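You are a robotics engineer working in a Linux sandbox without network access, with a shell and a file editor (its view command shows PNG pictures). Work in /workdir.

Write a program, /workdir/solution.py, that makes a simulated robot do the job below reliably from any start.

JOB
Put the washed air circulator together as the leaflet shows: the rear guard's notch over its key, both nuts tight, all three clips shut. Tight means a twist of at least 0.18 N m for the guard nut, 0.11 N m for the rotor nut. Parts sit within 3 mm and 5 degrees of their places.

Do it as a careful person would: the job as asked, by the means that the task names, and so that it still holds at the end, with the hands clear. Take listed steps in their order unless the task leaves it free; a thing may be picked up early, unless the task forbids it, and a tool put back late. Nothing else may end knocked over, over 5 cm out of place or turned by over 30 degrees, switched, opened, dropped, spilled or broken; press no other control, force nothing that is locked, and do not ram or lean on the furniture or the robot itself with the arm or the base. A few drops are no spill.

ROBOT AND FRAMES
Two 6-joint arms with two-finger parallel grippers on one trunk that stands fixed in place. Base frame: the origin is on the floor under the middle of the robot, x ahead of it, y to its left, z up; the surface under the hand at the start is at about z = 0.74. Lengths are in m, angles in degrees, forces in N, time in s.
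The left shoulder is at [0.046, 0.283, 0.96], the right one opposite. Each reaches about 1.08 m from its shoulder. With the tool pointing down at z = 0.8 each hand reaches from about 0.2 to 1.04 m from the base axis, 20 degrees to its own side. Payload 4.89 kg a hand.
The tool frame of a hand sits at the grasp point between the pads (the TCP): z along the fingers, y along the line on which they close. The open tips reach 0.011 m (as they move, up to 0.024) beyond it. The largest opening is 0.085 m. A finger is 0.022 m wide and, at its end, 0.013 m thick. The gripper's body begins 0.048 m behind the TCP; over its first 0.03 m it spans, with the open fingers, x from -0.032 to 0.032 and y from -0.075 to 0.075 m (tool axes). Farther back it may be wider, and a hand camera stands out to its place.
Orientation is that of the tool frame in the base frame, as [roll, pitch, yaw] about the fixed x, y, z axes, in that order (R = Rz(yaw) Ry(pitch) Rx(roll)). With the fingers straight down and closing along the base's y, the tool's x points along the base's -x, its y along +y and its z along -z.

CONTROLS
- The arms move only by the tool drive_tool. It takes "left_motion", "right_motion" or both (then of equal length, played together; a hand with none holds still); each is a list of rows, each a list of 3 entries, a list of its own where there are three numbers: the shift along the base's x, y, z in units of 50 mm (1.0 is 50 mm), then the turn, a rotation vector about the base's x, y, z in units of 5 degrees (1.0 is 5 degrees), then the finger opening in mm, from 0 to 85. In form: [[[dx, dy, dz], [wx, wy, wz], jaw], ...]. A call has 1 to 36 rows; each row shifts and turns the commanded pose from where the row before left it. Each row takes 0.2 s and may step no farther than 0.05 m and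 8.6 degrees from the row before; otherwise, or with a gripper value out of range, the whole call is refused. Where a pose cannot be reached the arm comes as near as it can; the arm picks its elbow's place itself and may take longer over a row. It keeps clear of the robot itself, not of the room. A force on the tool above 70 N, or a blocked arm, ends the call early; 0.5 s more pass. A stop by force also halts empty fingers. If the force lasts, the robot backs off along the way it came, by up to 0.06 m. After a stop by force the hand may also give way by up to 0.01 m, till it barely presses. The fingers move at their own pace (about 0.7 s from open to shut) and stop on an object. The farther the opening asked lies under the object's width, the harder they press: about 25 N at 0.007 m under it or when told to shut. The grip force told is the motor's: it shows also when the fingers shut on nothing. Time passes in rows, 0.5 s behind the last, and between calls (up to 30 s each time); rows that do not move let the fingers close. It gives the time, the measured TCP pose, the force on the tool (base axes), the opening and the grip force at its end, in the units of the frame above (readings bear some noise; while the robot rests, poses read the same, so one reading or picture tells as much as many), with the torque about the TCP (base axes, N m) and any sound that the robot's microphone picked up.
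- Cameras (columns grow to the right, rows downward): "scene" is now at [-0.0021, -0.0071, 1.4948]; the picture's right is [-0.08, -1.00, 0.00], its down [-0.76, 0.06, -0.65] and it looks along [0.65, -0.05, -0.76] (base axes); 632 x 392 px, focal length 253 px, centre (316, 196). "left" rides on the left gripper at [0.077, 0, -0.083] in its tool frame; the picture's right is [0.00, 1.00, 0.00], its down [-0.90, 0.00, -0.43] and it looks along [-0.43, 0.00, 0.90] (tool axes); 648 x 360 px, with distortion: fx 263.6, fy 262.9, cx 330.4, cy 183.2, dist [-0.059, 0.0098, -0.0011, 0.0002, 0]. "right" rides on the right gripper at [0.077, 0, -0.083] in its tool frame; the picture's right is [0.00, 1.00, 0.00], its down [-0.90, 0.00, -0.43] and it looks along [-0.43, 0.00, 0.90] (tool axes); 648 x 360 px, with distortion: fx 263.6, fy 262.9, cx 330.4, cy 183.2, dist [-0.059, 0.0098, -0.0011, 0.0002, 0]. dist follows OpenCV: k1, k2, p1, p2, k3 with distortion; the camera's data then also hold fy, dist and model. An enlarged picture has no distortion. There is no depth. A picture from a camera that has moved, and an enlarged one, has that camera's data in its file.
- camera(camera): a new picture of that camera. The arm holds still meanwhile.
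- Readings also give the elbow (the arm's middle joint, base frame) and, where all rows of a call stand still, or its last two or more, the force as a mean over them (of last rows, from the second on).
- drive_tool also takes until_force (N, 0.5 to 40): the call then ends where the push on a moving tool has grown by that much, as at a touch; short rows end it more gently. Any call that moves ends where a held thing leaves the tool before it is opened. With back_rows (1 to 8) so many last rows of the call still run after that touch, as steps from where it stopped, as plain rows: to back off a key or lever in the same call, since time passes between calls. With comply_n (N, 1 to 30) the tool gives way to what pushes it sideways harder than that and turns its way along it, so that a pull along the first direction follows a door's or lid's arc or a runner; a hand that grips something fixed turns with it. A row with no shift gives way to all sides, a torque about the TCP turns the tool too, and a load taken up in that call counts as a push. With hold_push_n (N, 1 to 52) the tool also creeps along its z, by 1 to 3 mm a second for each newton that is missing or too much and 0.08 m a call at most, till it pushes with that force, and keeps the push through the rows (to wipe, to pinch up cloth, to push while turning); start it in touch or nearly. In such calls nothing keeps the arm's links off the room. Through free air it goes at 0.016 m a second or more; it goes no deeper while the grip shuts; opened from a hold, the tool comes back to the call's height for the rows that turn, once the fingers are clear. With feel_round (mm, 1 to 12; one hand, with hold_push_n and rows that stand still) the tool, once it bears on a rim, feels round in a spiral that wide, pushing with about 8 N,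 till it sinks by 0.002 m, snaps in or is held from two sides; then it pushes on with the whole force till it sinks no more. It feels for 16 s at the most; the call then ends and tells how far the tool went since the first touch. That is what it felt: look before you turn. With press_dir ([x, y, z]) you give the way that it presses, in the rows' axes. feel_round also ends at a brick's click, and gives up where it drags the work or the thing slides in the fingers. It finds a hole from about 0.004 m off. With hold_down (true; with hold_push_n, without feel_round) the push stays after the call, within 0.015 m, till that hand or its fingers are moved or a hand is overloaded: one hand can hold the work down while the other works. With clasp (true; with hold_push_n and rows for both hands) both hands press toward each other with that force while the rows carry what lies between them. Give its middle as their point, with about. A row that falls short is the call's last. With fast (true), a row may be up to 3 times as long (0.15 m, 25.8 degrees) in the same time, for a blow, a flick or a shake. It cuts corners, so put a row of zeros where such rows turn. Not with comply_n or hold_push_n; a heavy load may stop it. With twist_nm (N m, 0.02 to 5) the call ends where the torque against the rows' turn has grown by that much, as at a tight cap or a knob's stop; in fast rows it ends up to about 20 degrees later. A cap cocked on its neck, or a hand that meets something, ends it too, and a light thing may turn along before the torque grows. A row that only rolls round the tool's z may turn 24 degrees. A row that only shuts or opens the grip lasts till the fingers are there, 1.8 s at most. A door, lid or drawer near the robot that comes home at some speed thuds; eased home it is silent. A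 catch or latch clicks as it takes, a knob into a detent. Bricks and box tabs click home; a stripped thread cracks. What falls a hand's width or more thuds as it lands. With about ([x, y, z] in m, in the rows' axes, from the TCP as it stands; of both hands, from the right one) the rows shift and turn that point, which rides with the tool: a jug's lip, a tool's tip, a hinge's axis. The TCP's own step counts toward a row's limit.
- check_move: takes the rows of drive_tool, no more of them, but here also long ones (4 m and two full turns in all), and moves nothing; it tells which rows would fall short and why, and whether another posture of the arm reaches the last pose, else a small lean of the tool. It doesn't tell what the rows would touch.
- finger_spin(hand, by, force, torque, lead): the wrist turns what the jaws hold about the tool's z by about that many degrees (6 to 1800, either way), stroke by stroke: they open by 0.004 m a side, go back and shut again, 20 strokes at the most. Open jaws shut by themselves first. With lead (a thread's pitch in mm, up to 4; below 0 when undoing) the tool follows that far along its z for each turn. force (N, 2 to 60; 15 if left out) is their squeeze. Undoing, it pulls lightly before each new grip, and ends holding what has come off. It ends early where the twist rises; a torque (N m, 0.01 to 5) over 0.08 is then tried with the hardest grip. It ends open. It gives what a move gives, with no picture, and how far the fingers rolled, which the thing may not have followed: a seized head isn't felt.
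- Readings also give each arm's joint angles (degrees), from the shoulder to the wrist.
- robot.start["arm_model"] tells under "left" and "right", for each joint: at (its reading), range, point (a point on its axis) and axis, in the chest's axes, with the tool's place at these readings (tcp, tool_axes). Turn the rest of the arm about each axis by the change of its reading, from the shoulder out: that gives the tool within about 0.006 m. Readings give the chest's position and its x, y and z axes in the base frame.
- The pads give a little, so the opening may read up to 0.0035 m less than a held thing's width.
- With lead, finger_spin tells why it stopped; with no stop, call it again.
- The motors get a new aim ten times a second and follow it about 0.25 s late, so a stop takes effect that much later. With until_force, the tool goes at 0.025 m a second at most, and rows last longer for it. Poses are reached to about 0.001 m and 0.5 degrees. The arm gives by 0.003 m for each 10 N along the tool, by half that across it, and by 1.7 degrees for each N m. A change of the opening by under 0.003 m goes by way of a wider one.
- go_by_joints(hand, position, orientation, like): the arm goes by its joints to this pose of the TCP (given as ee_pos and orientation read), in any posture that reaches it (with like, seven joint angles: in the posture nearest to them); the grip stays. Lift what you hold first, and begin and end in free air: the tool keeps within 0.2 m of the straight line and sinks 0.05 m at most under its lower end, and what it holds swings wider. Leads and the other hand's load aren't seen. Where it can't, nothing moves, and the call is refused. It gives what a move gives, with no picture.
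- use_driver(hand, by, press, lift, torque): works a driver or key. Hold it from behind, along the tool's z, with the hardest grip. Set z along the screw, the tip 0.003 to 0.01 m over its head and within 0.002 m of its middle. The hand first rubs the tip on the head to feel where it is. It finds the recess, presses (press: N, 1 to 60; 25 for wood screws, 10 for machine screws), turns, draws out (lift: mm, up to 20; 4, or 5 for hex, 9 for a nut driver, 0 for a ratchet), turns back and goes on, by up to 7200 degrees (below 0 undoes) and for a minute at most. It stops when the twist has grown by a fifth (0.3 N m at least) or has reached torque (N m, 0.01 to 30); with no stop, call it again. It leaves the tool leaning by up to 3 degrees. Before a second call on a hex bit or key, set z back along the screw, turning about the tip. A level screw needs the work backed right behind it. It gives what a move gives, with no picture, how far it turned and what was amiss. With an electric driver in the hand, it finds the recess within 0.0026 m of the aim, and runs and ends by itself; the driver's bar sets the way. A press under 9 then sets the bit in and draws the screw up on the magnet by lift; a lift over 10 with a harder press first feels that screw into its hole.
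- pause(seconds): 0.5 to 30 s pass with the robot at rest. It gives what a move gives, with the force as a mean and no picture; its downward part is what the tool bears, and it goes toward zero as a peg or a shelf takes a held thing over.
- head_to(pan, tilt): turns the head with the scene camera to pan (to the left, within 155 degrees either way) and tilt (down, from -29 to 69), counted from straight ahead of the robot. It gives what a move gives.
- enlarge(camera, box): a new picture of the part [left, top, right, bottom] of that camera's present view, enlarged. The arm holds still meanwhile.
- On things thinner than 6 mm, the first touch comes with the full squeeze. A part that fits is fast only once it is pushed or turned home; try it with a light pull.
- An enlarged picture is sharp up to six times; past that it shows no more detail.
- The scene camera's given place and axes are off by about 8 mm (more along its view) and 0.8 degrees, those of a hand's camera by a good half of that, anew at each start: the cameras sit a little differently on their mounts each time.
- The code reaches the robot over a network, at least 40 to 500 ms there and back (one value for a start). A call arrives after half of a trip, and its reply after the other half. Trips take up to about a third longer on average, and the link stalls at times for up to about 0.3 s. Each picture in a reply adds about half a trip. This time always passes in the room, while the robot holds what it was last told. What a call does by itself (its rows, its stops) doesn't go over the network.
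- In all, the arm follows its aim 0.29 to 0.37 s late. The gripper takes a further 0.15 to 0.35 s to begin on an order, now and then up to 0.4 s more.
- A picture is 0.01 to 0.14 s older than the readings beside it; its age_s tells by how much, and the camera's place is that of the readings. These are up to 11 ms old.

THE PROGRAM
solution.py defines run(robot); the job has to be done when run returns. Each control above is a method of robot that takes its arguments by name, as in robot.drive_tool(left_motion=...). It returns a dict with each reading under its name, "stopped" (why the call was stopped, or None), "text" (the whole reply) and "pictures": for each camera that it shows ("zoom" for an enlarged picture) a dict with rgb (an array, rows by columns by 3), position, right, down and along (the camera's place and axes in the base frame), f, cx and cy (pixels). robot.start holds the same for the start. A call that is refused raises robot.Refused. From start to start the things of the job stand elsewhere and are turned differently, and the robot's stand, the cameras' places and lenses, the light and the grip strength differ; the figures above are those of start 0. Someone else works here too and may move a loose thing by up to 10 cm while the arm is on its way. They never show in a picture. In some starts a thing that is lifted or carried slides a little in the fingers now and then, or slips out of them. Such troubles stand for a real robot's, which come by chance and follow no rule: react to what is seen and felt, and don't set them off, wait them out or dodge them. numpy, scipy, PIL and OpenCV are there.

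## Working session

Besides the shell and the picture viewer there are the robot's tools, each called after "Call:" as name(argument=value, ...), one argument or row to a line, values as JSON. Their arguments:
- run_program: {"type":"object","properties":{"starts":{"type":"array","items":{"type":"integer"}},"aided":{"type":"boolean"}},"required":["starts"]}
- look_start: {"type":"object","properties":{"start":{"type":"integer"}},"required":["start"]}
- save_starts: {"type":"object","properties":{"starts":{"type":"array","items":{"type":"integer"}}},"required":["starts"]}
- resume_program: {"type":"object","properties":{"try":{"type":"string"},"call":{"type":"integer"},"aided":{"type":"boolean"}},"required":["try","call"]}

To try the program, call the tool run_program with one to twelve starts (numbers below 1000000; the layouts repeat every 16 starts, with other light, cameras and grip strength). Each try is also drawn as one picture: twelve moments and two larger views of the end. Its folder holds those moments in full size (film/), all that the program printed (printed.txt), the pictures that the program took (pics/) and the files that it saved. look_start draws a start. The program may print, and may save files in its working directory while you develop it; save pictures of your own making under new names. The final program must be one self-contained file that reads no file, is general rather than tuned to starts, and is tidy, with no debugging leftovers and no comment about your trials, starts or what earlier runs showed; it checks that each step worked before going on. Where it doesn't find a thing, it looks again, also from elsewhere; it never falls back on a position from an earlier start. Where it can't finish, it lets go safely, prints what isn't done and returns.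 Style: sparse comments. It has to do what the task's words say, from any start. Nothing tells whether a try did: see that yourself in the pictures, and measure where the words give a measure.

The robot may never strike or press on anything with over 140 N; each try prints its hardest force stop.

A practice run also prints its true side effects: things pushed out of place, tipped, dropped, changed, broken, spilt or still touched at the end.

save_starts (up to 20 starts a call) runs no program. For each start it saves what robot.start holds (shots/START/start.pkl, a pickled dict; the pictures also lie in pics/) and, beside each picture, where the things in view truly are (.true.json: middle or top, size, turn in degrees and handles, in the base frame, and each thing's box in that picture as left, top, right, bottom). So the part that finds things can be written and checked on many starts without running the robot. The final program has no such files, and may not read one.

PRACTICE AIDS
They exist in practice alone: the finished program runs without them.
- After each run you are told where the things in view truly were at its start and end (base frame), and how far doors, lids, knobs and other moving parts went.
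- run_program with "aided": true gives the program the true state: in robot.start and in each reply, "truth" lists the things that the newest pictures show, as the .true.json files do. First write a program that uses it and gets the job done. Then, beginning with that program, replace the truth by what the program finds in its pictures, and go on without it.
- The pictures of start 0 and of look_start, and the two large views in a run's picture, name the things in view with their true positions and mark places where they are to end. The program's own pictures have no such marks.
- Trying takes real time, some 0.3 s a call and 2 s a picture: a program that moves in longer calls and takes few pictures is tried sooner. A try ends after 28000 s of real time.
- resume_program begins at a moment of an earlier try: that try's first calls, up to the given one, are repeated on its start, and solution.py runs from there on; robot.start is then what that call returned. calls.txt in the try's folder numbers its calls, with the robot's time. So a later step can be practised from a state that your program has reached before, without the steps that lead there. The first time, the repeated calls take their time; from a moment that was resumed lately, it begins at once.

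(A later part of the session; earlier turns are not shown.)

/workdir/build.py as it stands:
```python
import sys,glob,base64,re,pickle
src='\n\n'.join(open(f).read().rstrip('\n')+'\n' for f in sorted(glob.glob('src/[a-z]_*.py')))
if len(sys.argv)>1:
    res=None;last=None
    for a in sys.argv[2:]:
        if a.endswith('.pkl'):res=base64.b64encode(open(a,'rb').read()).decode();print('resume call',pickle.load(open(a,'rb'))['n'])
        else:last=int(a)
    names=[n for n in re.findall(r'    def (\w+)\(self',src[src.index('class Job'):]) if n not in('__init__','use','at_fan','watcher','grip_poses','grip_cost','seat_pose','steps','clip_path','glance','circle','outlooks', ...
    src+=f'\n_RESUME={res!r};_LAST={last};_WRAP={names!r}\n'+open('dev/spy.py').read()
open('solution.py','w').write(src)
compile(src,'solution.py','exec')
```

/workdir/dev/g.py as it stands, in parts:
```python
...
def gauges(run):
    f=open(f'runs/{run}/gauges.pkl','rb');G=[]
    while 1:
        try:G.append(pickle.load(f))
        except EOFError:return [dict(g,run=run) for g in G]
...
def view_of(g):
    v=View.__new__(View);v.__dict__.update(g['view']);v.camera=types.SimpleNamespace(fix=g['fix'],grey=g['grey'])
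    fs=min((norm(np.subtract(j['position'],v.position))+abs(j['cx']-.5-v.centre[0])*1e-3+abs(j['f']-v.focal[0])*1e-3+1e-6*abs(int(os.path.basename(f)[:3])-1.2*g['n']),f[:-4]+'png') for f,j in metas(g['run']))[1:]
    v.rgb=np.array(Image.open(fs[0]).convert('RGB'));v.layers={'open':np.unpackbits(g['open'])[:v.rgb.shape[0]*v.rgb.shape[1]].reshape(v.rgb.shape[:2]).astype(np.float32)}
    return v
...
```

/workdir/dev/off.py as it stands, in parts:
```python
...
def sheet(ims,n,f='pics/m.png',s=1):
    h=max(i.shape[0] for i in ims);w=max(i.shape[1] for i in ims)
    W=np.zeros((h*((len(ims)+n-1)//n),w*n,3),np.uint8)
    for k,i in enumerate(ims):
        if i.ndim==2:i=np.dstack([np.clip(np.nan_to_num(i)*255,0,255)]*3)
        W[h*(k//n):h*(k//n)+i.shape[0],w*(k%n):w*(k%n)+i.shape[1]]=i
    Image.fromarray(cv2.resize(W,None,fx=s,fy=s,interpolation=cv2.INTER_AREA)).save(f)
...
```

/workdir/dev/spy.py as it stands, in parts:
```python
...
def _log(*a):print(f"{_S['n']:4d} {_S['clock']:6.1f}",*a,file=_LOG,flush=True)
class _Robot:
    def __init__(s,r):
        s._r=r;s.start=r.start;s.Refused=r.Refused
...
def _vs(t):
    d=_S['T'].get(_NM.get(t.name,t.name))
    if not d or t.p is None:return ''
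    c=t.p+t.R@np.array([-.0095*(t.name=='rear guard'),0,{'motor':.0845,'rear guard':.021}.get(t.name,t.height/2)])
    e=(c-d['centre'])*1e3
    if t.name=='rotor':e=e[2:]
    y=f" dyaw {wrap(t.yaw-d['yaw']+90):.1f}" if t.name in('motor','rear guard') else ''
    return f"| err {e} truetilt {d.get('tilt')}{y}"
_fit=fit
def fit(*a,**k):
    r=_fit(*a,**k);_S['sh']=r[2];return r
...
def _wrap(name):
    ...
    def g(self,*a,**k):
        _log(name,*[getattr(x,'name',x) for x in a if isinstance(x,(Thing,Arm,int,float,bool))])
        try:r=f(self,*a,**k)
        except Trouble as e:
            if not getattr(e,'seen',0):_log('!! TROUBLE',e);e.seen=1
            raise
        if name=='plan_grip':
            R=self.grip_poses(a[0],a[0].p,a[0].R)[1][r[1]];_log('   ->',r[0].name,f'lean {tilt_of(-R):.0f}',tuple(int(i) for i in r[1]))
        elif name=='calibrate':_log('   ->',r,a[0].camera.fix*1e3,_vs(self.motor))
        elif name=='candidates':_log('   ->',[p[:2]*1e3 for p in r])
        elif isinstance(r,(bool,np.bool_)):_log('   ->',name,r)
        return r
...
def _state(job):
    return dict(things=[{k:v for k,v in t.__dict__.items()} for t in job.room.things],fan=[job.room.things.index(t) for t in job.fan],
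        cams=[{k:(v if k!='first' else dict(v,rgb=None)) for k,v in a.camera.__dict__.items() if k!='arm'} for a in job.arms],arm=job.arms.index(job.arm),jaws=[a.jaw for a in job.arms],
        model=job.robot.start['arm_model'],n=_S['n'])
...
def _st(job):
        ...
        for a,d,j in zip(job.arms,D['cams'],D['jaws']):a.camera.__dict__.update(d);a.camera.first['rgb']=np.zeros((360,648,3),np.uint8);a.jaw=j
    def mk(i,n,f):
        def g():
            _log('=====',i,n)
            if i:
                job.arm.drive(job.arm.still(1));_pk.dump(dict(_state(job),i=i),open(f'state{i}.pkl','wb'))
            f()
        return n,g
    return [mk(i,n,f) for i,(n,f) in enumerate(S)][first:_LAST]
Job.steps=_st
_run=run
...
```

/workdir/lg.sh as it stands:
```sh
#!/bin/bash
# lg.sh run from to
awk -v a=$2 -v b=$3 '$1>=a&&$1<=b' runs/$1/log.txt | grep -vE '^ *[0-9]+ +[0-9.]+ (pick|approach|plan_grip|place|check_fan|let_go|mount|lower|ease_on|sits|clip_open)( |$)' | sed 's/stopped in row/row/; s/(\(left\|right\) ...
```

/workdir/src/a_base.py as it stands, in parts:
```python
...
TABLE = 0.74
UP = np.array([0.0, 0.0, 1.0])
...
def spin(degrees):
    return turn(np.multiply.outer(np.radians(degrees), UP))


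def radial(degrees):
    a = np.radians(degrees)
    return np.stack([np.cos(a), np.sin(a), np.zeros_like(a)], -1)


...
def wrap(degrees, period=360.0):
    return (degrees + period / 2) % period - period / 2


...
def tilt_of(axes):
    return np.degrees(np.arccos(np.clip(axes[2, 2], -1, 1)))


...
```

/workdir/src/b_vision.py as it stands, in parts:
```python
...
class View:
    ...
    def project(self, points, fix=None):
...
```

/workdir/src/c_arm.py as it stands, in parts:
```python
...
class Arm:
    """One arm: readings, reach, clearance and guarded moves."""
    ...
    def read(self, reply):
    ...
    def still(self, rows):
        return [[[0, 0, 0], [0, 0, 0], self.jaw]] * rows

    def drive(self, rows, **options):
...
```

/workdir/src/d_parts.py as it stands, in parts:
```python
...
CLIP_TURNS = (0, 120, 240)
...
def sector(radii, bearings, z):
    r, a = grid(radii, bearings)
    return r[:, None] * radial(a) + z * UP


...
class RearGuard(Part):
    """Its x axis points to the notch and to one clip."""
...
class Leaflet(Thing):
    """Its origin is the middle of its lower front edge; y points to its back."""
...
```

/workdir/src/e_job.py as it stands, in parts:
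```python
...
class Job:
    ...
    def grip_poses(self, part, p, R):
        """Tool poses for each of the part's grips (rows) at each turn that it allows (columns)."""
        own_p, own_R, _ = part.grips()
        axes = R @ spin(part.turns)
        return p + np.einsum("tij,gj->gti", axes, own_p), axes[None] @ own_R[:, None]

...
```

```bash
cd /workdir && python3 - <<'EOF'
s=open('dev/spy.py').read()
s=s.replace("""R=self.grip_poses(a[0],a[0].p,a[0].R)[1][r[1]];_log('   ->',r[0].name,f'lean {tilt_of(-R):.0f}',tuple(int(i) for i in r[1]))""",
"""R=self.grip_poses(a[0],a[0].p,a[0].R)[1][r[2]];_log('   -> plan',r[1].name,f'lean {tilt_of(-R):.0f} cost {r[0]:.0f}')""")
s=s.replace("_log('   ->',r,a[0].camera.fix*1e3,_vs(self.motor))","_log('   -> fix',a[0].camera.fix*1e3,_vs(self.motor))")
s=s.replace("        elif isinstance(r,(bool","        elif name=='free_place':_log('   -> place',r[0]*1e3)\n        elif isinstance(r,(bool")
i=s.index("    def mk(i,n,f):");j=s.index("Job.steps=_st")
s=s[:i]+"""    job._S=S
    return S[first:_LAST]
_persist=Job.persist
def _ps(job,step,part=None):
    i=[k for k,x in enumerate(job._S) if x[1]==step and x[2] is part][0]
    _log('=====',i,job._S[i][0])
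    if i==1 or i>4:
        job.arm.drive(job.arm.still(1));_pk.dump(dict(_state(job),i=i),open(f'state{i}.pkl','wb'))
    _persist(job,step,part)
Job.persist=_ps
_hs=RearGuard.hook_seen
def _h(s,v,a):
    r=_hs(s,v,a);_log('     hook',a,f'{r:.2f}',_vs(s) if a==0 else '');return r
RearGuard.hook_seen=_h
_gr=Arm.grip
def _g2(a,j):
    _gr(a,j)
    if j<20:_log(f'     grip {j} gap {a.gap*1e3:.1f}')
Arm.grip=_g2
_rt=Arm.route
def _r(a,p,R):
    t=_tm.process_time();w=_rt(a,p,R);t=_tm.process_time()-t
    if t>1:_log(f'     route {len(w)} {t:.1f}s')
    return w
Arm.route=_r
_ll=Leaflet.locate
def _l(s,v):
    r=_ll(s,v);d=_S['T'].get('leaflet')
    _log('     leaflet',r,s.p*1e3 if r else '',((s.p+.0965*s.R[:,1]-d['centre'])[:2]*1e3,round(wrap(s.yaw-d['yaw']),1)) if d and r else '');return r
Leaflet.locate=_l
"""+s[j:]
open('dev/spy.py','w').write(s)
b=open('build.py').read()
b=b.replace("'gauge_fan','check_hold')","'gauge_fan','check_hold','persist','mark','centre_fan','look_at','effort','inspect_fan','make_room','approach','pick','place','check_fan','let_go','mount','ease_on','tighten','shut_clips','inspect')")
open('build.py','w').write(b)
l=open('lg.sh').read().replace("(pick|approach|plan_grip|place|check_fan|let_go|mount|lower|ease_on|sits|clip_open)","(plan_grip|lower|sits|candidates|spin_nut|find)")
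open('lg.sh','w').write(l)
EOF
python3 build.py spy
```

```text
(no output)
```

Call:
run_program(
  starts=[38,46,42,47],
  aided=true,
)

```text
start 38: the program ran to its end; ended at 1000 s after 335 calls; force stops 0; side effects: none; picture: runs/023_start38/film.png
truly, at the start (base frame, m): circulator motor middle [0.798, -0.046, 0.824], turned -18.0 degrees; rear wire guard middle [0.55, -0.11, 0.761], turned 99.0 degrees; rotor middle [1.079, 0.137, 0.754], turned -105.0 degrees; front wire guard middle [1.028, -0.118, 0.769], turned -174.0 degrees; guard nut middle [0.665, 0.109, 0.748], turned -53.0 degrees; rotor nut middle [0.814, 0.129, 0.751], turned -154.0 degrees; left guard clip middle [0.52, -0.208, 0.777], turned to -0.0 degrees (shut 90.0, open 0.0); leaflet middle [0.759, 0.288, 0.873], turned -1.0 degrees; lower guard clip middle [0.666, -0.092, 0.777], turned to -0.0 degrees (shut 90.0, open 0.0); right guard clip middle [0.492, -0.024, 0.777], turned to -0.0 degrees (shut 90.0, open 0.0)
truly, at the end (base frame, m): circulator motor middle [0.798, -0.046, 0.824], turned -20.0 degrees; rear wire guard middle [0.801, -0.037, 0.866], turned -21.0 degrees; rotor middle [0.803, -0.047, 0.882], turned -63.0 degrees; front wire guard middle [0.799, -0.046, 0.91], turned 163.0 degrees; guard nut middle [0.798, -0.046, 0.856], turned -60.0 degrees; rotor nut middle [0.798, -0.046, 0.907], turned 108.0 degrees
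truly, parts that move: left guard clip turns from 90 (shut) to 0 (open) degrees: -0 at the start, -0 to 90 on the way, 90 at the end; lower guard clip turns from 90 (shut) to 0 (open) degrees: -0 at the start, -0 to -0 on the way, -0 at the end; right guard clip turns from 90 (shut) to 0 (open) degrees: -0 at the start, -0 to 90 on the way, 90 at the end
Looking again, because the fingers met something at the rotor nut.
Looking again, because the right arm was stopped: stopped in row 15 (right hand): the held thing left the tool; the commanded pose is now the measured one.
The air circulator is assembled.

start 46: the program ran to its end; ended at 924 s after 329 calls; force stops 0; side effects: none; picture: runs/023_start46/film.png
truly, at the start (base frame, m): circulator motor middle [0.81, -0.214, 0.824], turned 162.0 degrees; rear wire guard middle [0.515, -0.176, 0.761], turned -78.0 degrees; rotor middle [0.991, 0.002, 0.754], turned 82.0 degrees; front wire guard middle [1.075, -0.209, 0.769], turned 106.0 degrees; guard nut middle [0.701, -0.06, 0.748], turned 38.0 degrees; rotor nut middle [0.594, -0.022, 0.751], turned 151.0 degrees; left guard clip middle [0.539, -0.076, 0.777], turned to -0.0 degrees (shut 90.0, open 0.0); leaflet middle [0.786, 0.216, 0.873], turned 1.0 degrees; right guard clip middle [0.579, -0.258, 0.777], turned to -0.0 degrees (shut 90.0, open 0.0); lower guard clip middle [0.401, -0.201, 0.777], turned to -0.0 degrees (shut 90.0, open 0.0)
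truly, at the end (base frame, m): circulator motor middle [0.809, -0.213, 0.824], turned 160.0 degrees; rear wire guard middle [0.806, -0.222, 0.866], turned 160.0 degrees; rotor middle [0.809, -0.209, 0.882], turned 34.0 degrees; front wire guard middle [0.809, -0.213, 0.91], turned 113.0 degrees; guard nut middle [0.809, -0.213, 0.856], turned 24.0 degrees; rotor nut middle [0.809, -0.213, 0.907], turned 166.0 degrees
truly, parts that move: left guard clip turns from 90 (shut) to 0 (open) degrees: -0 at the start, -0 to 90 on the way, 90 at the end; right guard clip turns from 90 (shut) to 0 (open) degrees: -0 at the start, -0 to 90 on the way, 90 at the end; lower guard clip turns from 90 (shut) to 0 (open) degrees: -0 at the start, -0 to 90 on the way, 90 at the end
Looking again, because the right arm was stopped: stopped in row 9 (right hand): the held thing left the tool; the commanded pose is now the measured one.
The air circulator is assembled.

start 42: the program ran to its end; ended at 984 s after 341 calls; force stops 0; side effects: none; picture: runs/023_start42/film.png
truly, at the start (base frame, m): circulator motor middle [0.771, -0.07, 0.824], turned 155.0 degrees; rear wire guard middle [0.486, -0.211, 0.761], turned 179.0 degrees; rotor middle [0.967, -0.023, 0.754], turned 3.0 degrees; front wire guard middle [1.061, -0.227, 0.769], turned 11.0 degrees; guard nut middle [0.679, -0.329, 0.748], turned 81.0 degrees; rotor nut middle [0.614, 0.019, 0.751], turned -23.0 degrees; left guard clip middle [0.578, -0.256, 0.777], turned to -0.0 degrees (shut 90.0, open 0.0); leaflet middle [0.788, 0.164, 0.873], turned 1.0 degrees; lower guard clip middle [0.487, -0.093, 0.777], turned to -0.0 degrees (shut 90.0, open 0.0); right guard clip middle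 [0.392, -0.254, 0.777], turned to -0.0 degrees (shut 90.0, open 0.0)
truly, at the end (base frame, m): circulator motor middle [0.772, -0.07, 0.824], turned 152.0 degrees; rear wire guard middle [0.767, -0.078, 0.866], turned 153.0 degrees; rotor middle [0.769, -0.066, 0.882], turned 72.0 degrees; front wire guard middle [0.772, -0.07, 0.91], turned 19.0 degrees; guard nut middle [0.772, -0.07, 0.856], turned 95.0 degrees; rotor nut middle [0.772, -0.07, 0.907], turned -9.0 degrees
truly, parts that move: left guard clip turns from 90 (shut) to 0 (open) degrees: -0 at the start, -0 to 90 on the way, 90 at the end; lower guard clip turns from 90 (shut) to 0 (open) degrees: -0 at the start, -0 to 90 on the way, 90 at the end; right guard clip turns from 90 (shut) to 0 (open) degrees: -0 at the start, -0 to 90 on the way, 90 at the end
Looking again, because the right arm was stopped: stopped in row 12 (right hand): the held thing left the tool; the commanded pose is now the measured one.
Looking again, because the right arm was stopped: stopped in row 8 (right hand): the held thing left the tool; the commanded pose is now the measured one.
Looking again, because a clip is not shut.
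The air circulator is assembled.

start 47: the program ran to its end; ended at 1054 s after 389 calls; force stops 0; side effects: none; picture: runs/023_start47/film.png
truly, at the start (base frame, m): circulator motor middle [0.807, 0.105, 0.824], turned 135.0 degrees; rear wire guard middle [0.777, 0.407, 0.761], turned 46.0 degrees; rotor middle [0.928, -0.152, 0.754], turned -174.0 degrees; front wire guard middle [0.725, -0.176, 0.769], turned 78.0 degrees; guard nut middle [0.96, 0.067, 0.748], turned 140.0 degrees; left guard clip middle [0.68, 0.37, 0.777], turned to -0.0 degrees (shut 90.0, open 0.0); right guard clip middle [0.809, 0.505, 0.777], turned to -0.0 degrees (shut 90.0, open 0.0); lower guard clip middle [0.861, 0.326, 0.777], turned to -0.0 degrees (shut 90.0, open 0.0)
truly, at the end (base frame, m): circulator motor middle [0.807, 0.105, 0.824], turned 132.0 degrees; rear wire guard middle [0.8, 0.099, 0.866], turned 133.0 degrees; rotor middle [0.806, 0.1, 0.882], turned -154.0 degrees; front wire guard middle [0.807, 0.105, 0.91], turned 75.0 degrees; guard nut middle [0.807, 0.105, 0.856], turned 151.0 degrees; rotor nut middle [0.807, 0.105, 0.907], turned -34.0 degrees
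truly, parts that move: left guard clip turns from 90 (shut) to 0 (open) degrees: -0 at the start, -0 to 90 on the way, 90 at the end; right guard clip turns from 90 (shut) to 0 (open) degrees: -0 at the start, -0 to 90 on the way, 90 at the end; lower guard clip turns from 90 (shut) to 0 (open) degrees: -0 at the start, -0 to 13.8 on the way, 13.8 at the end
Looking again, because the fingers met something at the guard nut.
Looking again, because the fingers did not close on the rotor nut.
The air circulator is assembled.
```

```bash
cd /workdir && for s in 38 46 42 47; do echo "#### $s"; awk '/===== 12/{f=1} f' runs/023_start$s/log.txt | grep -vE 'stand_clear|empty_hand|move_leaflet' | sed 's/stopped in row/row/; s/ [0-9.]*s$//; s/  */ /g; s/truetilt/tt/' | cut -c1-150 | awk '/hook/{printf "%s ", $5; h=1; next} h{print ""; h=0} {print}'; done
```

```text
#### 38
 312 943.2 ===== 12 clips shut
 315 946.2 gauge front guard ok [100 77] p [798.3 -45.8 140.8] moved [0. 0.2 0. ] tilt 0.0 | err [-0.7 1.2 0.3] tt 0
0.28 0.62 0.00 
 315 946.2 shut_clip 240
 319 955.3 grip 14 gap 16.0
 320 958.7 > drive_tool {} None {'heard': 'click'} z 0.9179 gap 0.016 F [-3.0, 4.1, -0.6]
 324 965.1 gauge front guard ok [97 84] p [798.4 -45.2 140.8] moved [0.1 0.6 0. ] tilt 0.0 | err [-0.6 0.8 0.3] tt 0
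0.40 0.38 1.00 
 324 965.1 shut_clip 120
 329 983.1 grip 14 gap 16.0
 330 986.5 > drive_tool {} None {'heard': 'click'} z 0.917 gap 0.016 F [7.4, 1.1, 0.1]
 334 992.5 gauge front guard ok [ 95 100] p [798.4 -45.3 140.8] moved [ 0. -0.1 0. ] tilt 0.0 | err [-0.6 0.7 0.3] tt 0
0.58 1.00 1.00 
 335 999.7 END
#### 46
 298 865.5 ===== 12 clips shut
 301 868.0 gauge front guard ok [100 81] p [ 808.3 -212.9 141.4] moved [-0.5 -0. -0. ] tilt 0.0 | err [-0.7 0.1 0.9] tt 0
0.44 0.02 0.39 
 301 868.0 shut_clip 120
 305 876.1 grip 14 gap 16.0
 306 879.4 > drive_tool {} None {'heard': 'click'} z 0.9183 gap 0.016 F [-5.2, -1.3, -0.8]
 310 884.9 gauge front guard ok [98 84] p [ 808.2 -211.6 141.4] moved [-0.1 1.3 -0. ] tilt 0.0 | err [-0.8 0.4 0.9] tt 0
0.16 1.00 0.39 
 310 884.9 shut_clip 0
 314 894.3 grip 14 gap 16.0
 315 897.2 > drive_tool {} row 12 (right hand): the held thing left the tool; the commanded pose is now the measured one {'heard': 'click'} z 0.9175 g
 319 901.9 gauge front guard ok [94 88] p [ 808. -212.4 141.4] moved [-0.2 -0.8 -0. ] tilt 0.0 | err [-1. -0.4 0.9] tt 0
1.00 1.00 0.36 
 319 901.9 shut_clip 240
 323 912.6 grip 14 gap 16.1
 324 915.2 > drive_tool {} row 11 (right hand): the held thing left the tool; the commanded pose is now the measured one {'heard': 'click'} z 0.9195 g
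 328 920.0 gauge front guard ok [90 90] p [ 808.2 -211.9 141.4] moved [ 0.2 0.5 -0. ] tilt 0.0 | err [-0.8 1.1 0.9] tt 0
0.78 1.00 1.00 
 329 923.7 END
#### 42
 255 806.9 ===== 12 clips shut
 258 810.7 gauge front guard ok [87 86] p [771.5 -70.1 140.7] moved [-0.1 -0.6 0. ] tilt 0.0 | err [ 0.5 -1.1 0.2] tt 0
0.00 0.00 0.02 
 258 810.7 shut_clip 0
 261 818.9 > drive_tool {'until_force': 3} row 14 (right hand): the force on the tool changed by as much as was asked; the commanded pose now {} z 0.9
 264 822.8 gauge front guard ok [93 88] p [771.4 -70.4 140.7] moved [-0.1 -0.2 0. ] tilt 0.0 | err [ 0.4 -1.4 0.2] tt 0
0.02 0.00 0.00 
 264 822.8 shut_clip 120
 268 833.0 grip 14 gap 14.1
 273 841.4 gauge front guard ok [88 81] p [771.4 -70. 140.7] moved [0. 0.4 0. ] tilt 0.0 | err [ 0.4 -1. 0.2] tt 0
0.00 0.00 0.14 
 273 841.4 shut_clip 0
 277 850.9 grip 14 gap 14.4
 282 859.9 gauge front guard ok [94 94] p [771.7 -70.2 140.7] moved [ 0.3 -0.3 0. ] tilt 0.0 | err [ 0.7 -1.2 0.2] tt 0
0.02 0.00 0.22 
 282 859.9 shut_clip 120
 286 869.9 grip 14 gap 13.6
 291 878.5 gauge front guard ok [88 87] p [771.5 -70. 140.7] moved [-0.2 0.2 0. ] tilt 0.0 | err [ 0.5 -1. 0.2] tt 0
0.02 0.00 0.19 
 291 878.5 shut_clip 120
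 295 886.8 grip 14 gap 13.7
 300 895.3 gauge front guard ok [88 88] p [771.3 -69.9 140.7] moved [-0.2 0.1 0. ] tilt 0.0 | err [ 0.3 -0.9 0.2] tt 0
0.01 0.00 0.09 
 300 895.3 shut_clip 120
 304 903.7 grip 14 gap 14.6
 307 910.4 recover
 307 910.4 find_fan
 309 912.3 gauge front guard ok [88 90] p [771.4 -70.1 140.7] moved [ 0.1 -0.2 0. ] tilt 0.0 | err [ 0.4 -1.1 0.2] tt 0
 311 913.9 gauge front guard ok [88 88] p [771.4 -70. 140.7] moved [-0. 0.1 0. ] tilt 0.0 | err [ 0.4 -1. 0.2] tt 0
0.63 0.02 0.45 
 311 913.9 shut_clip 120
 315 922.4 grip 14 gap 16.1
 317 927.1 > drive_tool {} None {'heard': 'click'} z 0.9182 gap 0.0317 F [0.0, 0.8, -0.1]
 320 931.0 gauge front guard ok [84 84] p [771.4 -70.4 140.7] moved [ 0. -0.4 0. ] tilt 0.0 | err [ 0.4 -0.4 0.2] tt 0
0.62 1.00 0.45 
 320 931.0 shut_clip 240
 324 941.1 grip 14 gap 15.9
 325 944.4 > drive_tool {} None {'heard': 'click'} z 0.9185 gap 0.0159 F [1.4, -3.7, -3.1]
 329 950.1 gauge front guard ok [95 86] p [771.9 -70.6 140.7] moved [ 0.4 -0.2 0. ] tilt 0.0 | err [ 0.9 -0.6 0.2] tt 0
0.32 1.00 1.00 
 329 950.1 shut_clip 0
 334 964.8 grip 14 gap 15.8
 335 968.1 > drive_tool {} None {'heard': 'click'} z 0.9182 gap 0.0158 F [-1.0, 4.0, -2.6]
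 340 979.8 gauge front guard ok [80 87] p [772.4 -70.7 140.7] moved [ 0.5 -0.2 0. ] tilt 0.0 | err [ 0.4 -0.7 0.2] tt 0
1.00 1.00 1.00 
 341 983.9 END
#### 47
 358 989.0 ===== 12 clips shut
 361 992.1 gauge front guard ok [93 90] p [807.6 105.8 141.5] moved [-0.1 -0.2 -0. ] tilt 0.0 | err [0.6 0.8 1. ] tt 0
0.44 0.01 0.38 
 361 992.1 shut_clip 120
 365 1000.2 grip 14 gap 15.9
 366 1003.6 > drive_tool {} None {'heard': 'click'} z 0.9194 gap 0.0159 F [-7.8, 2.1, 0.3]
 370 1009.8 gauge front guard ok [97 84] p [806.5 107.3 141.5] moved [-1. 1.6 -0. ] tilt 0.0 | err [0.5 0.3 1. ] tt 0
0.51 1.00 0.40 
 370 1009.8 shut_clip 240
 374 1021.4 grip 14 gap 16.1
 375 1024.7 > drive_tool {} None {'heard': 'click'} z 0.919 gap 0.0161 F [0.5, -5.7, -1.6]
 379 1030.3 gauge front guard ok [95 88] p [808.6 106. 141.5] moved [ 2.1 -1.3 -0. ] tilt 0.0 | err [1.6 0. 1. ] tt 0
0.47 1.00 1.00 
 379 1030.3 shut_clip 0
 383 1040.4 grip 14 gap 16.1
 388 1050.2 gauge front guard ok [95 87] p [807.6 105.3 141.5] moved [-1. -0.7 -0. ] tilt 0.0 | err [0.6 0.3 1. ] tt 0
0.59 1.00 1.00 
 389 1054.3 END
```

```bash
cd /workdir && for s in 38 46 42 47; do echo "#### $s"; grep -E -B4 -A1 'TROUBLE' runs/023_start$s/log.txt | sed 's/stopped in row/row/; s/ [0-9.]*s$//; s/  */ /g; s/truetilt/tt/; s/; the commanded pose is now the measured one//' | cut -c1-170; done
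```

```text
#### 38
#### 46
#### 42
#### 47
```

```bash
cd /workdir && python3 - <<'EOF'
s=open('dev/spy.py').read()
s=s.replace("""        try:r=f(self,*a,**k)
        except Trouble as e:
            if not getattr(e,'seen',0):_log('!! TROUBLE',e);e.seen=1
            raise
""","        r=f(self,*a,**k)\n")
s=s.replace("_fit=fit\n","def _ti(s,m):Exception.__init__(s,m);_log('!! TROUBLE',m)\nTrouble.__init__=_ti\n_fit=fit\n")
open('dev/spy.py','w').write(s)
EOF
cat > fl.sh <<'EOF'
#!/bin/bash
grep -vE '^ *[0-9]+ +[0-9.]+ (plan_grip|lower|sits|candidates|spin_nut|empty_hand|find_fan|free_place)( |$)' | sed 's/stopped in row/row/; s/ [0-9.]*s$//; s/  */ /g; s/truetilt/tt/; s/; the commanded pose is now the measured one//; s/(\(left\|right\) hand): the force on the tool changed by as much as was asked; the commanded pose now[a-z ]*/FORCE/; s/drive_tool //' | cut -c1-${1:-150}
EOF
chmod +x fl.sh; for s in 38 46 42 47; do echo "#### $s"; awk '/===== 12/{exit} {print}' runs/023_start$s/log.txt | ./fl.sh | grep -E -B4 -A9 ' recover ' | grep -vE 'gauge (rear|motor)' ; done
```

```text
#### 38
 217 616.5 -> sits False
 217 616.5 -> plan right lean 10 cost 22
 217 616.5 -> plan right lean 10 cost 22
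 219 620.9 gauge rotor nut ok [95] p [814.6 129.1 0. ] moved [1. 0.2 0. ] tilt 0.0 | err [ 0.6 0.1 -0.5] tt 0
 221 625.4 recover rotor nut
 223 629.9 find rotor nut
 226 639.1 gauge rotor nut ok [94] p [813.8 128.9 0. ] moved [-0.8 -0.2 -0. ] tilt 0.0 | err [-0.2 -0.1 -0.5] tt 0
 226 639.1 -> sits False
 226 639.1 -> plan left lean 5 cost 20
 226 639.1 -> plan left lean 5 cost 20
 228 642.7 gauge rotor nut ok [90] p [813.7 128.9 0. ] moved [-0.1 -0.1 0. ] tilt 0.0 | err [-0.3 -0.1 -0.5] tt 0
 231 649.3 grip 0 gap 27.3
 233 651.1 gauge rotor nut HELD ok [96] p [813.6 127.5 30.2] moved [-0.1 -0.4 -0.2] tilt 0.0 | err [-0.4 0.5 -0.3] tt 0
--
 273 879.4 gauge front guard ok [79 95] p [1027.1 -117.6 -0. ] moved [-0.5 -0.5 -0. ] tilt 0.0 | err [-0.9 0.4 0.5] tt 0
 276 886.0 grip 0 gap 42.4
 278 887.7 gauge front guard HELD ok [58 53] p [1027.1 -117.4 27.8] moved [ 0.1 1.3 -1. ] tilt 0.2 | err [ 0.1 0.6 -0.7] tt 0
 279 892.0 > {} row 15 (right hand): the held thing left the tool {'heard': 'thud'} z 1.0033 gap 0.0001 F [0.4, 0.3, -0.2]
 279 892.0 recover front guard
 284 899.5 find front guard
 286 902.4 gauge front guard FAIL [9 0] p [ 905.7 -186.4 0. ] moved [0. 0. 0.] tilt 0.0 | err [15.7 38.6 0.5] tt 0
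 288 905.1 -> [array([ 888. , -223.2])]
 290 907.8 gauge front guard ok [95 84] p [ 889.4 -223.9 -0. ] moved [ 1.4 -0.7 -0. ] tilt 0.0 | err [-0.6 1.1 0.5] tt 0
 290 907.8 -> sits False
 290 907.8 -> plan right lean 0 cost 0
 290 907.8 -> plan right lean 0 cost 0
 292 910.4 gauge front guard ok [94 93] p [ 889.5 -224.1 0. ] moved [ 0.1 -0.2 0. ] tilt 0.0 | err [-0.5 0.9 0.5] tt 0
#### 46
 182 519.4 gauge rotor ok [ 98 100] p [399.4 79.4 0. ] moved [0. 0. 0.] tilt 0.0 | err [0.] tt 0
 185 525.6 grip 0 gap 35.4
 187 527.3 gauge rotor HELD ok [ 96 100] p [399.3 79.4 30.3] moved [-0.3 0.2 0.6] tilt 0.4 | err [0.3] tt 0
 188 530.1 > {} row 9 (right hand): the held thing left the tool {} z 0.8702 gap 0.0 F [-1.0, 1.3, 0.0]
 188 530.1 recover rotor
 193 538.4 find rotor
 195 542.6 gauge rotor FAIL [ 6 16] p [474.5 40.3 0. ] moved [0. 0. 0.] tilt 0.0 | err [0.] tt 0
 197 545.3 -> [array([436.2, 58.3]), array([454., -12.]), array([365.3, 81.3])]
 199 548.0 gauge rotor ok [ 99 100] p [435.6 58.1 0. ] moved [-0.6 -0.2 0. ] tilt 0.0 | err [0.] tt 0
 199 548.0 -> sits False
 199 548.0 -> plan right lean 0 cost 0
 199 548.0 -> plan right lean 0 cost 0
 201 550.5 gauge rotor ok [100 100] p [435.7 58.1 0. ] moved [ 0.1 -0. 0. ] tilt 0.0 | err [0.] tt 0
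#### 42
 77 168.7 gauge guard nut ok [ 91 100 66] p [ 680.1 -329.3 0. ] moved [-0.2 0.1 0. ] tilt 0.0 | err [ 1.1 -0.3 -0.5] tt 0
 80 175.3 grip 0 gap 45.7
 82 177.1 gauge guard nut HELD ok [ 98 100 94] p [ 679.1 -329.5 30.8] moved [-0.7 -0.2 0.7] tilt 0.5 | err [ 0.1 -0.5 0.3] tt 0
 83 180.9 > {} row 12 (right hand): the held thing left the tool {'heard': 'thud'} z 0.9138 gap 0.0001 F [-0.4, 0.0, -0.5]
 83 180.9 recover guard nut
 88 188.6 find guard nut
 90 192.7 gauge guard nut FAIL [0 0 0] p [ 693.3 -260.3 0. ] moved [0. 0. 0.] tilt 0.0 | err [ 8.3 70.7 -0.5] tt 0
 92 196.1 -> [array([ 682. , -330.9]), array([563.1, 124.4]), array([572.8, 90.4])]
 94 199.2 gauge guard nut ok [ 95 100 68] p [ 685.2 -331.8 0. ] moved [ 3.2 -0.9 0. ] tilt 0.0 | err [ 0.2 -0.8 -0.5] tt 0
 94 199.2 -> sits False
 94 199.2 -> plan right lean 0 cost 4
 94 199.2 -> plan right lean 0 cost 4
 96 202.9 gauge guard nut ok [ 93 100 66] p [ 685.2 -331.6 0. ] moved [-0.1 0.2 0. ] tilt 0.0 | err [ 0.2 -0.6 -0.5] tt 0
--
 217 740.9 gauge front guard ok [62 91] p [1061.2 -227.5 -0. ] moved [-0.4 0.2 -0. ] tilt 0.0 | err [ 0.2 -0.5 0.5] tt 0
 220 747.4 grip 0 gap 42.6
 222 749.2 gauge front guard HELD ok [41 62] p [1061.6 -227. 29.1] moved [ 0.1 0.6 -0.7] tilt 0.7 | err [-0.1 -0. -1.4] tt 0
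 223 752.4 > {} row 8 (right hand): the held thing left the tool {} z 0.906 gap 0.0 F [0.9, -0.9, -0.6]
 223 752.4 recover front guard
 228 760.2 find front guard
 230 763.7 gauge front guard FAIL [11 9] p [ 976.7 -237.8 0. ] moved [0. 0. 0.] tilt 0.0 | err [-74.3 -11.8 0.5] tt 0
 232 766.5 -> [array([1051.3, -227.3])]
 234 770.5 gauge front guard ok [81 95] p [1051.7 -226.3 0. ] moved [0.4 1. 0. ] tilt 0.0 | err [ 0.7 -0.3 0.5] tt 0
 234 770.5 -> sits False
 234 770.5 -> plan right lean 30 cost 30
 234 770.5 -> plan right lean 30 cost 30
 236 775.8 gauge front guard ok [80 98] p [1051.1 -226.7 -0. ] moved [-0.6 -0.4 -0. ] tilt 0.0 | err [ 0.1 -0.7 0.5] tt 0
#### 47
 191 378.8 -> sits False
 191 378.8 -> plan left lean 0 cost 5
 191 378.8 -> plan left lean 0 cost 5
 193 382.3 gauge guard nut ok [62 90 50] p [680.1 242.9 0. ] moved [-0.1 -0.4 0. ] tilt 0.0 | err [ 1.1 -0.1 -0.5] tt 0
 195 386.7 recover guard nut
 197 390.5 find guard nut
 199 394.1 gauge guard nut ok [76 91 43] p [680. 243.1 0. ] moved [-0. 0.2 0. ] tilt 0.0 | err [ 1. 0.1 -0.5] tt 0
 199 394.1 -> sits False
 199 394.1 -> plan left lean 0 cost 5
 199 394.1 -> plan left lean 0 cost 5
 201 397.1 gauge guard nut ok [73 94 52] p [680. 243.3 0. ] moved [-0.1 0.2 0. ] tilt 0.0 | err [ 1. 0.3 -0.5] tt 0
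 204 403.8 grip 0 gap 45.5
 206 405.5 gauge guard nut HELD ok [ 95 100 89] p [682.3 243.4 29.1] moved [ 1.7 0.6 -1.1] tilt 1.1 | err [ 2.1 -0.5 -1.4] tt 0
--
 273 685.5 -> plan left lean 45 cost 58
 273 685.5 -> plan left lean 45 cost 58
 276 697.3 gauge rotor nut ok [90] p [985. 146.4 0. ] moved [ 0. -0.8 0. ] tilt 0.0 | err [ 1. -0.6 -0.5] tt 0
 279 703.0 grip 0 gap 0.0
 279 703.0 recover rotor nut
 280 704.3 grip 16.0 gap 16.0
 283 710.2 find rotor nut
 285 714.5 gauge rotor nut FAIL [0] p [985. 146.4 0. ] moved [0. 0. 0.] tilt 0.0 | err [-26. -73.6 -0.5] tt 0
 287 718.1 -> [array([1014.9, 220. ]), array([1288. , -234.9]), array([1239.3, -202.5])]
 289 721.8 gauge rotor nut ok [95] p [1012.5 219.7 -0. ] moved [-2.3 -0.3 -0. ] tilt 0.0 | err [ 1.5 -0.3 -0.5] tt 0
 289 721.8 -> sits False
 289 721.8 -> plan left lean 20 cost 21
 289 721.8 -> plan left lean 20 cost 21
```

```bash
cd /workdir && cat > solution.py <<'EOF'
def run(robot):
    print(robot.start['text'][:1100])
EOF
sed -n 192,197p runs/023_start47/calls.txt; grep -n -E "^ *(19[0-9]) " runs/023_start47/log.txt | head -12 | cut -c1-160
```

```text
192 382.3 s drive_tool
193 382.4 s enlarge
194 383.6 s drive_tool
195 386.7 s drive_tool
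196 390.5 s drive_tool
197 390.6 s enlarge
145: 190  377.4    gauge rear guard  ok [77 53 95 70 50 85] p [808.  105.4 104.9] moved [-0.1 -0.  -1.1] tilt 0.3 | err [ 1.2 -0.4 -0.1] truetilt 0 dyaw -0.8 0.
146: 190  377.4 sits rear guard
147: 190  377.4    -> sits True
148: 190  377.4 ===== 6 guard nut on
149: 191  378.8 sits guard nut
150: 191  378.8    -> sits False
151: 191  378.8 plan_grip guard nut
152: 191  378.8    -> plan left lean 0 cost 5
153: 191  378.8 plan_grip guard nut False
154: 191  378.8    -> plan left lean 0 cost 5
155: 193  382.3    gauge guard nut  ok [62 90 50] p [680.1 242.9   0. ] moved [-0.1 -0.4  0. ] tilt 0.0 | err [ 1.1 -0.1 -0.5] truetilt 0 0.2s
156: 195  386.7 recover guard nut
```

Call:
resume_program(
  try="023_start47",
  call=195,
)

```text
start 47: the program ran to its end; ended at 387 s after 0 calls; force stops 0; side effects: none; picture: runs/024_start47/film.png
truly, at the start (base frame, m): circulator motor middle [0.807, 0.105, 0.824], turned 135.0 degrees; rear wire guard middle [0.777, 0.407, 0.761], turned 46.0 degrees; rotor middle [0.928, -0.152, 0.754], turned -174.0 degrees; front wire guard middle [0.725, -0.176, 0.769], turned 78.0 degrees; guard nut middle [0.96, 0.067, 0.748], turned 140.0 degrees; left guard clip middle [0.68, 0.37, 0.777], turned to -0.0 degrees (shut 90.0, open 0.0); right guard clip middle [0.809, 0.505, 0.777], turned to -0.0 degrees (shut 90.0, open 0.0); lower guard clip middle [0.861, 0.326, 0.777], turned to -0.0 degrees (shut 90.0, open 0.0)
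truly, at the end (base frame, m): circulator motor middle [0.807, 0.105, 0.824], turned 135.0 degrees; rear wire guard middle [0.801, 0.099, 0.866], turned 135.0 degrees; rotor middle [0.928, -0.152, 0.754], turned -174.0 degrees; front wire guard middle [0.725, -0.176, 0.769], turned 78.0 degrees; guard nut middle [0.679, 0.243, 0.748], turned 149.0 degrees; right guard clip middle [0.703, 0.133, 0.882], turned to -0.0 degrees (shut 90.0, open 0.0); lower guard clip middle [0.883, 0.181, 0.882], turned to -0.0 degrees (shut 90.0, open 0.0); left guard clip middle [0.835, 0.001, 0.882], turned to -0.0 degrees (shut 90.0, open 0.0)
truly, parts that move: left guard clip turns from 90 (shut) to 0 (open) degrees: -0 at the start, -0 to -0 on the way, -0 at the end; right guard clip turns from 90 (shut) to 0 (open) degrees: -0 at the start, -0 to -0 on the way, -0 at the end; lower guard clip turns from 90 (shut) to 0 (open) degrees: -0 at the start, -0 to -0 on the way, -0 at the end
clock: 387.0
left_ee_pos: [0.6787, 0.2459, 0.7645]
left_orientation: [-179.9, -0.2, -170.4]
left_force: [-0.1, -0.7, 0.2]
left_ft_torque: [0.02, 0.0, 0.02]
left_finger_gap: 0.0628
left_grasp_force: 0.1
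left_joint angles: [3.7, 38.2, 0.0, 99.0, 137.0, 89.9, 13.2]
left_elbow: [0.3206, 0.3964, 1.2914]
right_ee_pos: [0.4175, -0.4219, 1.1802]
right_orientation: [-179.8, 0.2, 179.9]
right_force: [0.3, 0.1, 0.5]
right_ft_torque: [0.01, 0.0, 0.02]
right_finger_gap: 0.0852
right_grasp_force: 0.0
right_joint angles: [-22.3, -21.6, 0.0, 101.8, 80.5, 90.1, -22.2]
right_elbow: [-0.08, -0.353, 1.3546]
left joints allow a turn about the tool's z of: [180.0, -160.0]
chest position: [-0.0001, 0.0001, 0.9599]
chest axes: [[1.0, 0.0, 0.0], [0.0, 1.0, 0.0], [0.0, 0.0, 1.0]]
```

```bash
cd /workdir && cat > solution.py <<'EOF'
def run(robot):
    s=robot.start
    print(s['left_ee_pos'],s['left_orientation'])
    for i in range(3):
        r=robot.drive_tool(left_motion=[[[0,0,0],[0,0,0],63]]);print(r['clock'],r['left_ee_pos'],r['left_orientation'])
    for dz,o in ((-.5,{}),(.5,{}),(-.5,{}),(.5,{})):
        r=robot.drive_tool(left_motion=[[[0,0,dz],[0,0,0],63]],**o);print('m',r['clock'],r['left_ee_pos'],r['left_orientation'])
        r=robot.drive_tool(left_motion=[[[0,0,0],[0,0,0],63]]);print(' ',r['clock'],r['left_ee_pos'])
EOF
```

```text
(no output)
```

Call:
resume_program(
  try="023_start47",
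  call=194,
)

```text
start 47: the program ran to its end; ended at 394 s after 11 calls; force stops 0; side effects: none; picture: runs/025_start47/film.png
truly, at the start (base frame, m): circulator motor middle [0.807, 0.105, 0.824], turned 135.0 degrees; rear wire guard middle [0.777, 0.407, 0.761], turned 46.0 degrees; rotor middle [0.928, -0.152, 0.754], turned -174.0 degrees; front wire guard middle [0.725, -0.176, 0.769], turned 78.0 degrees; guard nut middle [0.96, 0.067, 0.748], turned 140.0 degrees; left guard clip middle [0.68, 0.37, 0.777], turned to -0.0 degrees (shut 90.0, open 0.0); right guard clip middle [0.809, 0.505, 0.777], turned to -0.0 degrees (shut 90.0, open 0.0); lower guard clip middle [0.861, 0.326, 0.777], turned to -0.0 degrees (shut 90.0, open 0.0)
truly, at the end (base frame, m): circulator motor middle [0.807, 0.105, 0.824], turned 135.0 degrees; rear wire guard middle [0.801, 0.099, 0.866], turned 135.0 degrees; rotor middle [0.928, -0.152, 0.754], turned -174.0 degrees; front wire guard middle [0.725, -0.176, 0.769], turned 78.0 degrees; guard nut middle [0.679, 0.243, 0.748], turned 149.0 degrees; right guard clip middle [0.703, 0.133, 0.882], turned to -0.0 degrees (shut 90.0, open 0.0); lower guard clip middle [0.883, 0.181, 0.882], turned to -0.0 degrees (shut 90.0, open 0.0); left guard clip middle [0.835, 0.001, 0.882], turned to -0.0 degrees (shut 90.0, open 0.0)
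truly, parts that move: left guard clip turns from 90 (shut) to 0 (open) degrees: -0 at the start, -0 to -0 on the way, -0 at the end; right guard clip turns from 90 (shut) to 0 (open) degrees: -0 at the start, -0 to -0 on the way, -0 at the end; lower guard clip turns from 90 (shut) to 0 (open) degrees: -0 at the start, -0 to -0 on the way, -0 at the end
[0.6807, 0.2423, 0.8111] [179.7, 0.2, -170.4]
384.8 [0.6806, 0.2422, 0.8113] [179.7, 0.2, -170.4]
385.8 [0.6806, 0.2422, 0.8113] [179.7, 0.2, -170.4]
386.7 [0.6806, 0.2422, 0.8113] [179.7, 0.2, -170.4]
m 387.8 [0.6791, 0.2445, 0.7857] [179.7, 0.2, -170.4]
  388.7 [0.6791, 0.2445, 0.786]
m 389.6 [0.6803, 0.2441, 0.8115] [179.7, 0.2, -170.4]
  390.6 [0.6804, 0.2441, 0.8113]
m 391.5 [0.6798, 0.2438, 0.7863] [179.7, 0.2, -170.4]
  392.4 [0.6798, 0.2438, 0.7862]
m 393.4 [0.6809, 0.2456, 0.8105] [179.8, 0.2, -170.4]
  394.4 [0.6807, 0.2456, 0.8104]
```

```bash
cd /workdir && cat > solution.py <<'EOF'
import numpy as np
np.set_printoptions(precision=1,suppress=True)
def run(robot):
    c=np.array(robot.start['left_ee_pos'])*1e3
    def go(d,n=1,**o):
        nonlocal c
        r=robot.drive_tool(left_motion=[[list(np.array(d)/50/n),[0,0,0],63]]*n,**o);c=c+d
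        return ' '.join(f'{v:.1f}' for v in np.array(r['left_ee_pos'])*1e3-c)
    for a,n,o in ((1,1,{}),(4,1,{}),(10,1,{}),(10,5,{}),(10,5,dict(until_force=3)),(30,1,{}),(30,8,dict(until_force=3))):
        print(a,n,len(o),'|'.join(go((0,0,a*s),n,**o) for s in (1,-1,1,-1,1,-1)))
    print('y','|'.join(go((0,s,0)) for s in (1,1,1,-1,-1,-1,-1,2,-2)))
EOF
```

```text
(no output)
```

Call:
resume_program(
  try="023_start47",
  call=194,
)

```text
start 47: the program ran to its end; ended at 450 s after 51 calls; force stops 0; side effects: none; picture: runs/026_start47/film.png
truly, at the start (base frame, m): circulator motor middle [0.807, 0.105, 0.824], turned 135.0 degrees; rear wire guard middle [0.777, 0.407, 0.761], turned 46.0 degrees; rotor middle [0.928, -0.152, 0.754], turned -174.0 degrees; front wire guard middle [0.725, -0.176, 0.769], turned 78.0 degrees; guard nut middle [0.96, 0.067, 0.748], turned 140.0 degrees; left guard clip middle [0.68, 0.37, 0.777], turned to -0.0 degrees (shut 90.0, open 0.0); right guard clip middle [0.809, 0.505, 0.777], turned to -0.0 degrees (shut 90.0, open 0.0); lower guard clip middle [0.861, 0.326, 0.777], turned to -0.0 degrees (shut 90.0, open 0.0)
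truly, at the end (base frame, m): circulator motor middle [0.807, 0.105, 0.824], turned 135.0 degrees; rear wire guard middle [0.801, 0.099, 0.866], turned 135.0 degrees; rotor middle [0.928, -0.152, 0.754], turned -174.0 degrees; front wire guard middle [0.725, -0.176, 0.769], turned 78.0 degrees; guard nut middle [0.679, 0.243, 0.748], turned 149.0 degrees; right guard clip middle [0.703, 0.133, 0.882], turned to -0.0 degrees (shut 90.0, open 0.0)
truly, parts that move: left guard clip turns from 90 (shut) to 0 (open) degrees: -0 at the start, -0 to -0 on the way, -0 at the end; right guard clip turns from 90 (shut) to 0 (open) degrees: -0 at the start, -0 to -0 on the way, -0 at the end; lower guard clip turns from 90 (shut) to 0 (open) degrees: -0 at the start, -0 to -0 on the way, -0 at the end
1 1 0 0.0 -0.3 0.2|0.0 1.1 -0.7|-0.7 1.6 -0.5|-1.5 2.4 -0.8|-1.5 2.3 -0.6|-1.3 2.2 -0.9
4 1 0 -1.5 2.2 -0.5|-1.6 2.2 -0.6|-2.1 1.3 -0.4|-1.9 2.3 -0.4|-1.0 2.9 -0.7|-1.7 2.2 -1.1
10 1 0 -1.8 2.1 -0.6|-2.5 1.2 0.1|-1.0 1.5 -1.4|-1.1 1.4 -1.6|-0.3 2.2 -1.2|-1.8 2.1 -0.9
10 5 0 -1.8 2.0 -1.4|-0.8 2.3 -1.6|-1.2 1.9 -2.1|-2.0 2.6 -1.3|-0.8 2.5 -1.0|-2.4 2.0 -1.0
10 5 1 -2.2 2.3 -1.1|-1.3 1.8 -1.5|-0.9 2.1 -0.8|-0.8 2.2 -0.6|-1.5 1.3 -0.5|-2.1 2.1 -1.3
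30 1 0 -2.0 1.3 -0.4|-1.8 -0.3 -1.2|-2.0 2.0 -1.2|-1.2 3.2 -0.6|-3.8 5.2 -2.7|-4.6 3.8 -1.8
30 8 1 -1.7 1.2 -1.7|-1.1 3.3 -1.5|-1.0 1.8 0.1|-1.7 1.5 -0.7|-1.4 2.1 0.2|-2.4 2.2 -1.1
y -1.8 1.7 -1.4|-2.0 2.0 -0.5|-2.4 2.0 -1.4|-1.9 2.3 -0.4|-2.7 2.4 -0.3|-2.1 2.7 -0.2|-1.9 2.2 -1.3|-2.4 2.2 -1.3|-2.2 2.4 -0.9
```

```bash
cd /workdir && cat > dev/t21.py <<'EOF'
__name__='x';exec(open('dev/g.py').read())
ims=[]
for run,n in (('023_start42',258),('023_start38',334),('023_start47',388),('023_start46',328)):
    g={g['n']:g for g in gauges(run)}[n];v=view_of(g);im=v.rgb.copy()
    r=RearGuard();r.p=np.r_[g['p'][:2],TABLE+.105];r.R=spin(g['T']['rear wire guard']['yaw']-90)
    for a in CLIP_TURNS:
        for rr,z,c in ((.0885,.049,(255,0,0)),(.112,.038,(0,255,0))):
            for u in v.project(r.p+sector((rr,),a+np.arange(-3,4,3.),z)@r.R.T):im[int(round(u[1])),int(round(u[0]))]=c
    ims.append(im)
    crops=[]
    for a in CLIP_TURNS:
        u=v.project(r.p+r.R@(.1*radial(a)+.045*UP));crops.append(cv2.resize(cv2.getRectSubPix(im,(54,90),tuple(map(float,np.round(u)+.5))),(216,360),interpolation=cv2.INTER_NEAREST))
    ims.append(np.hstack(crops))
sheet(ims,2)
EOF
python3 dev/t21.py
```

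```text
(no output)
```

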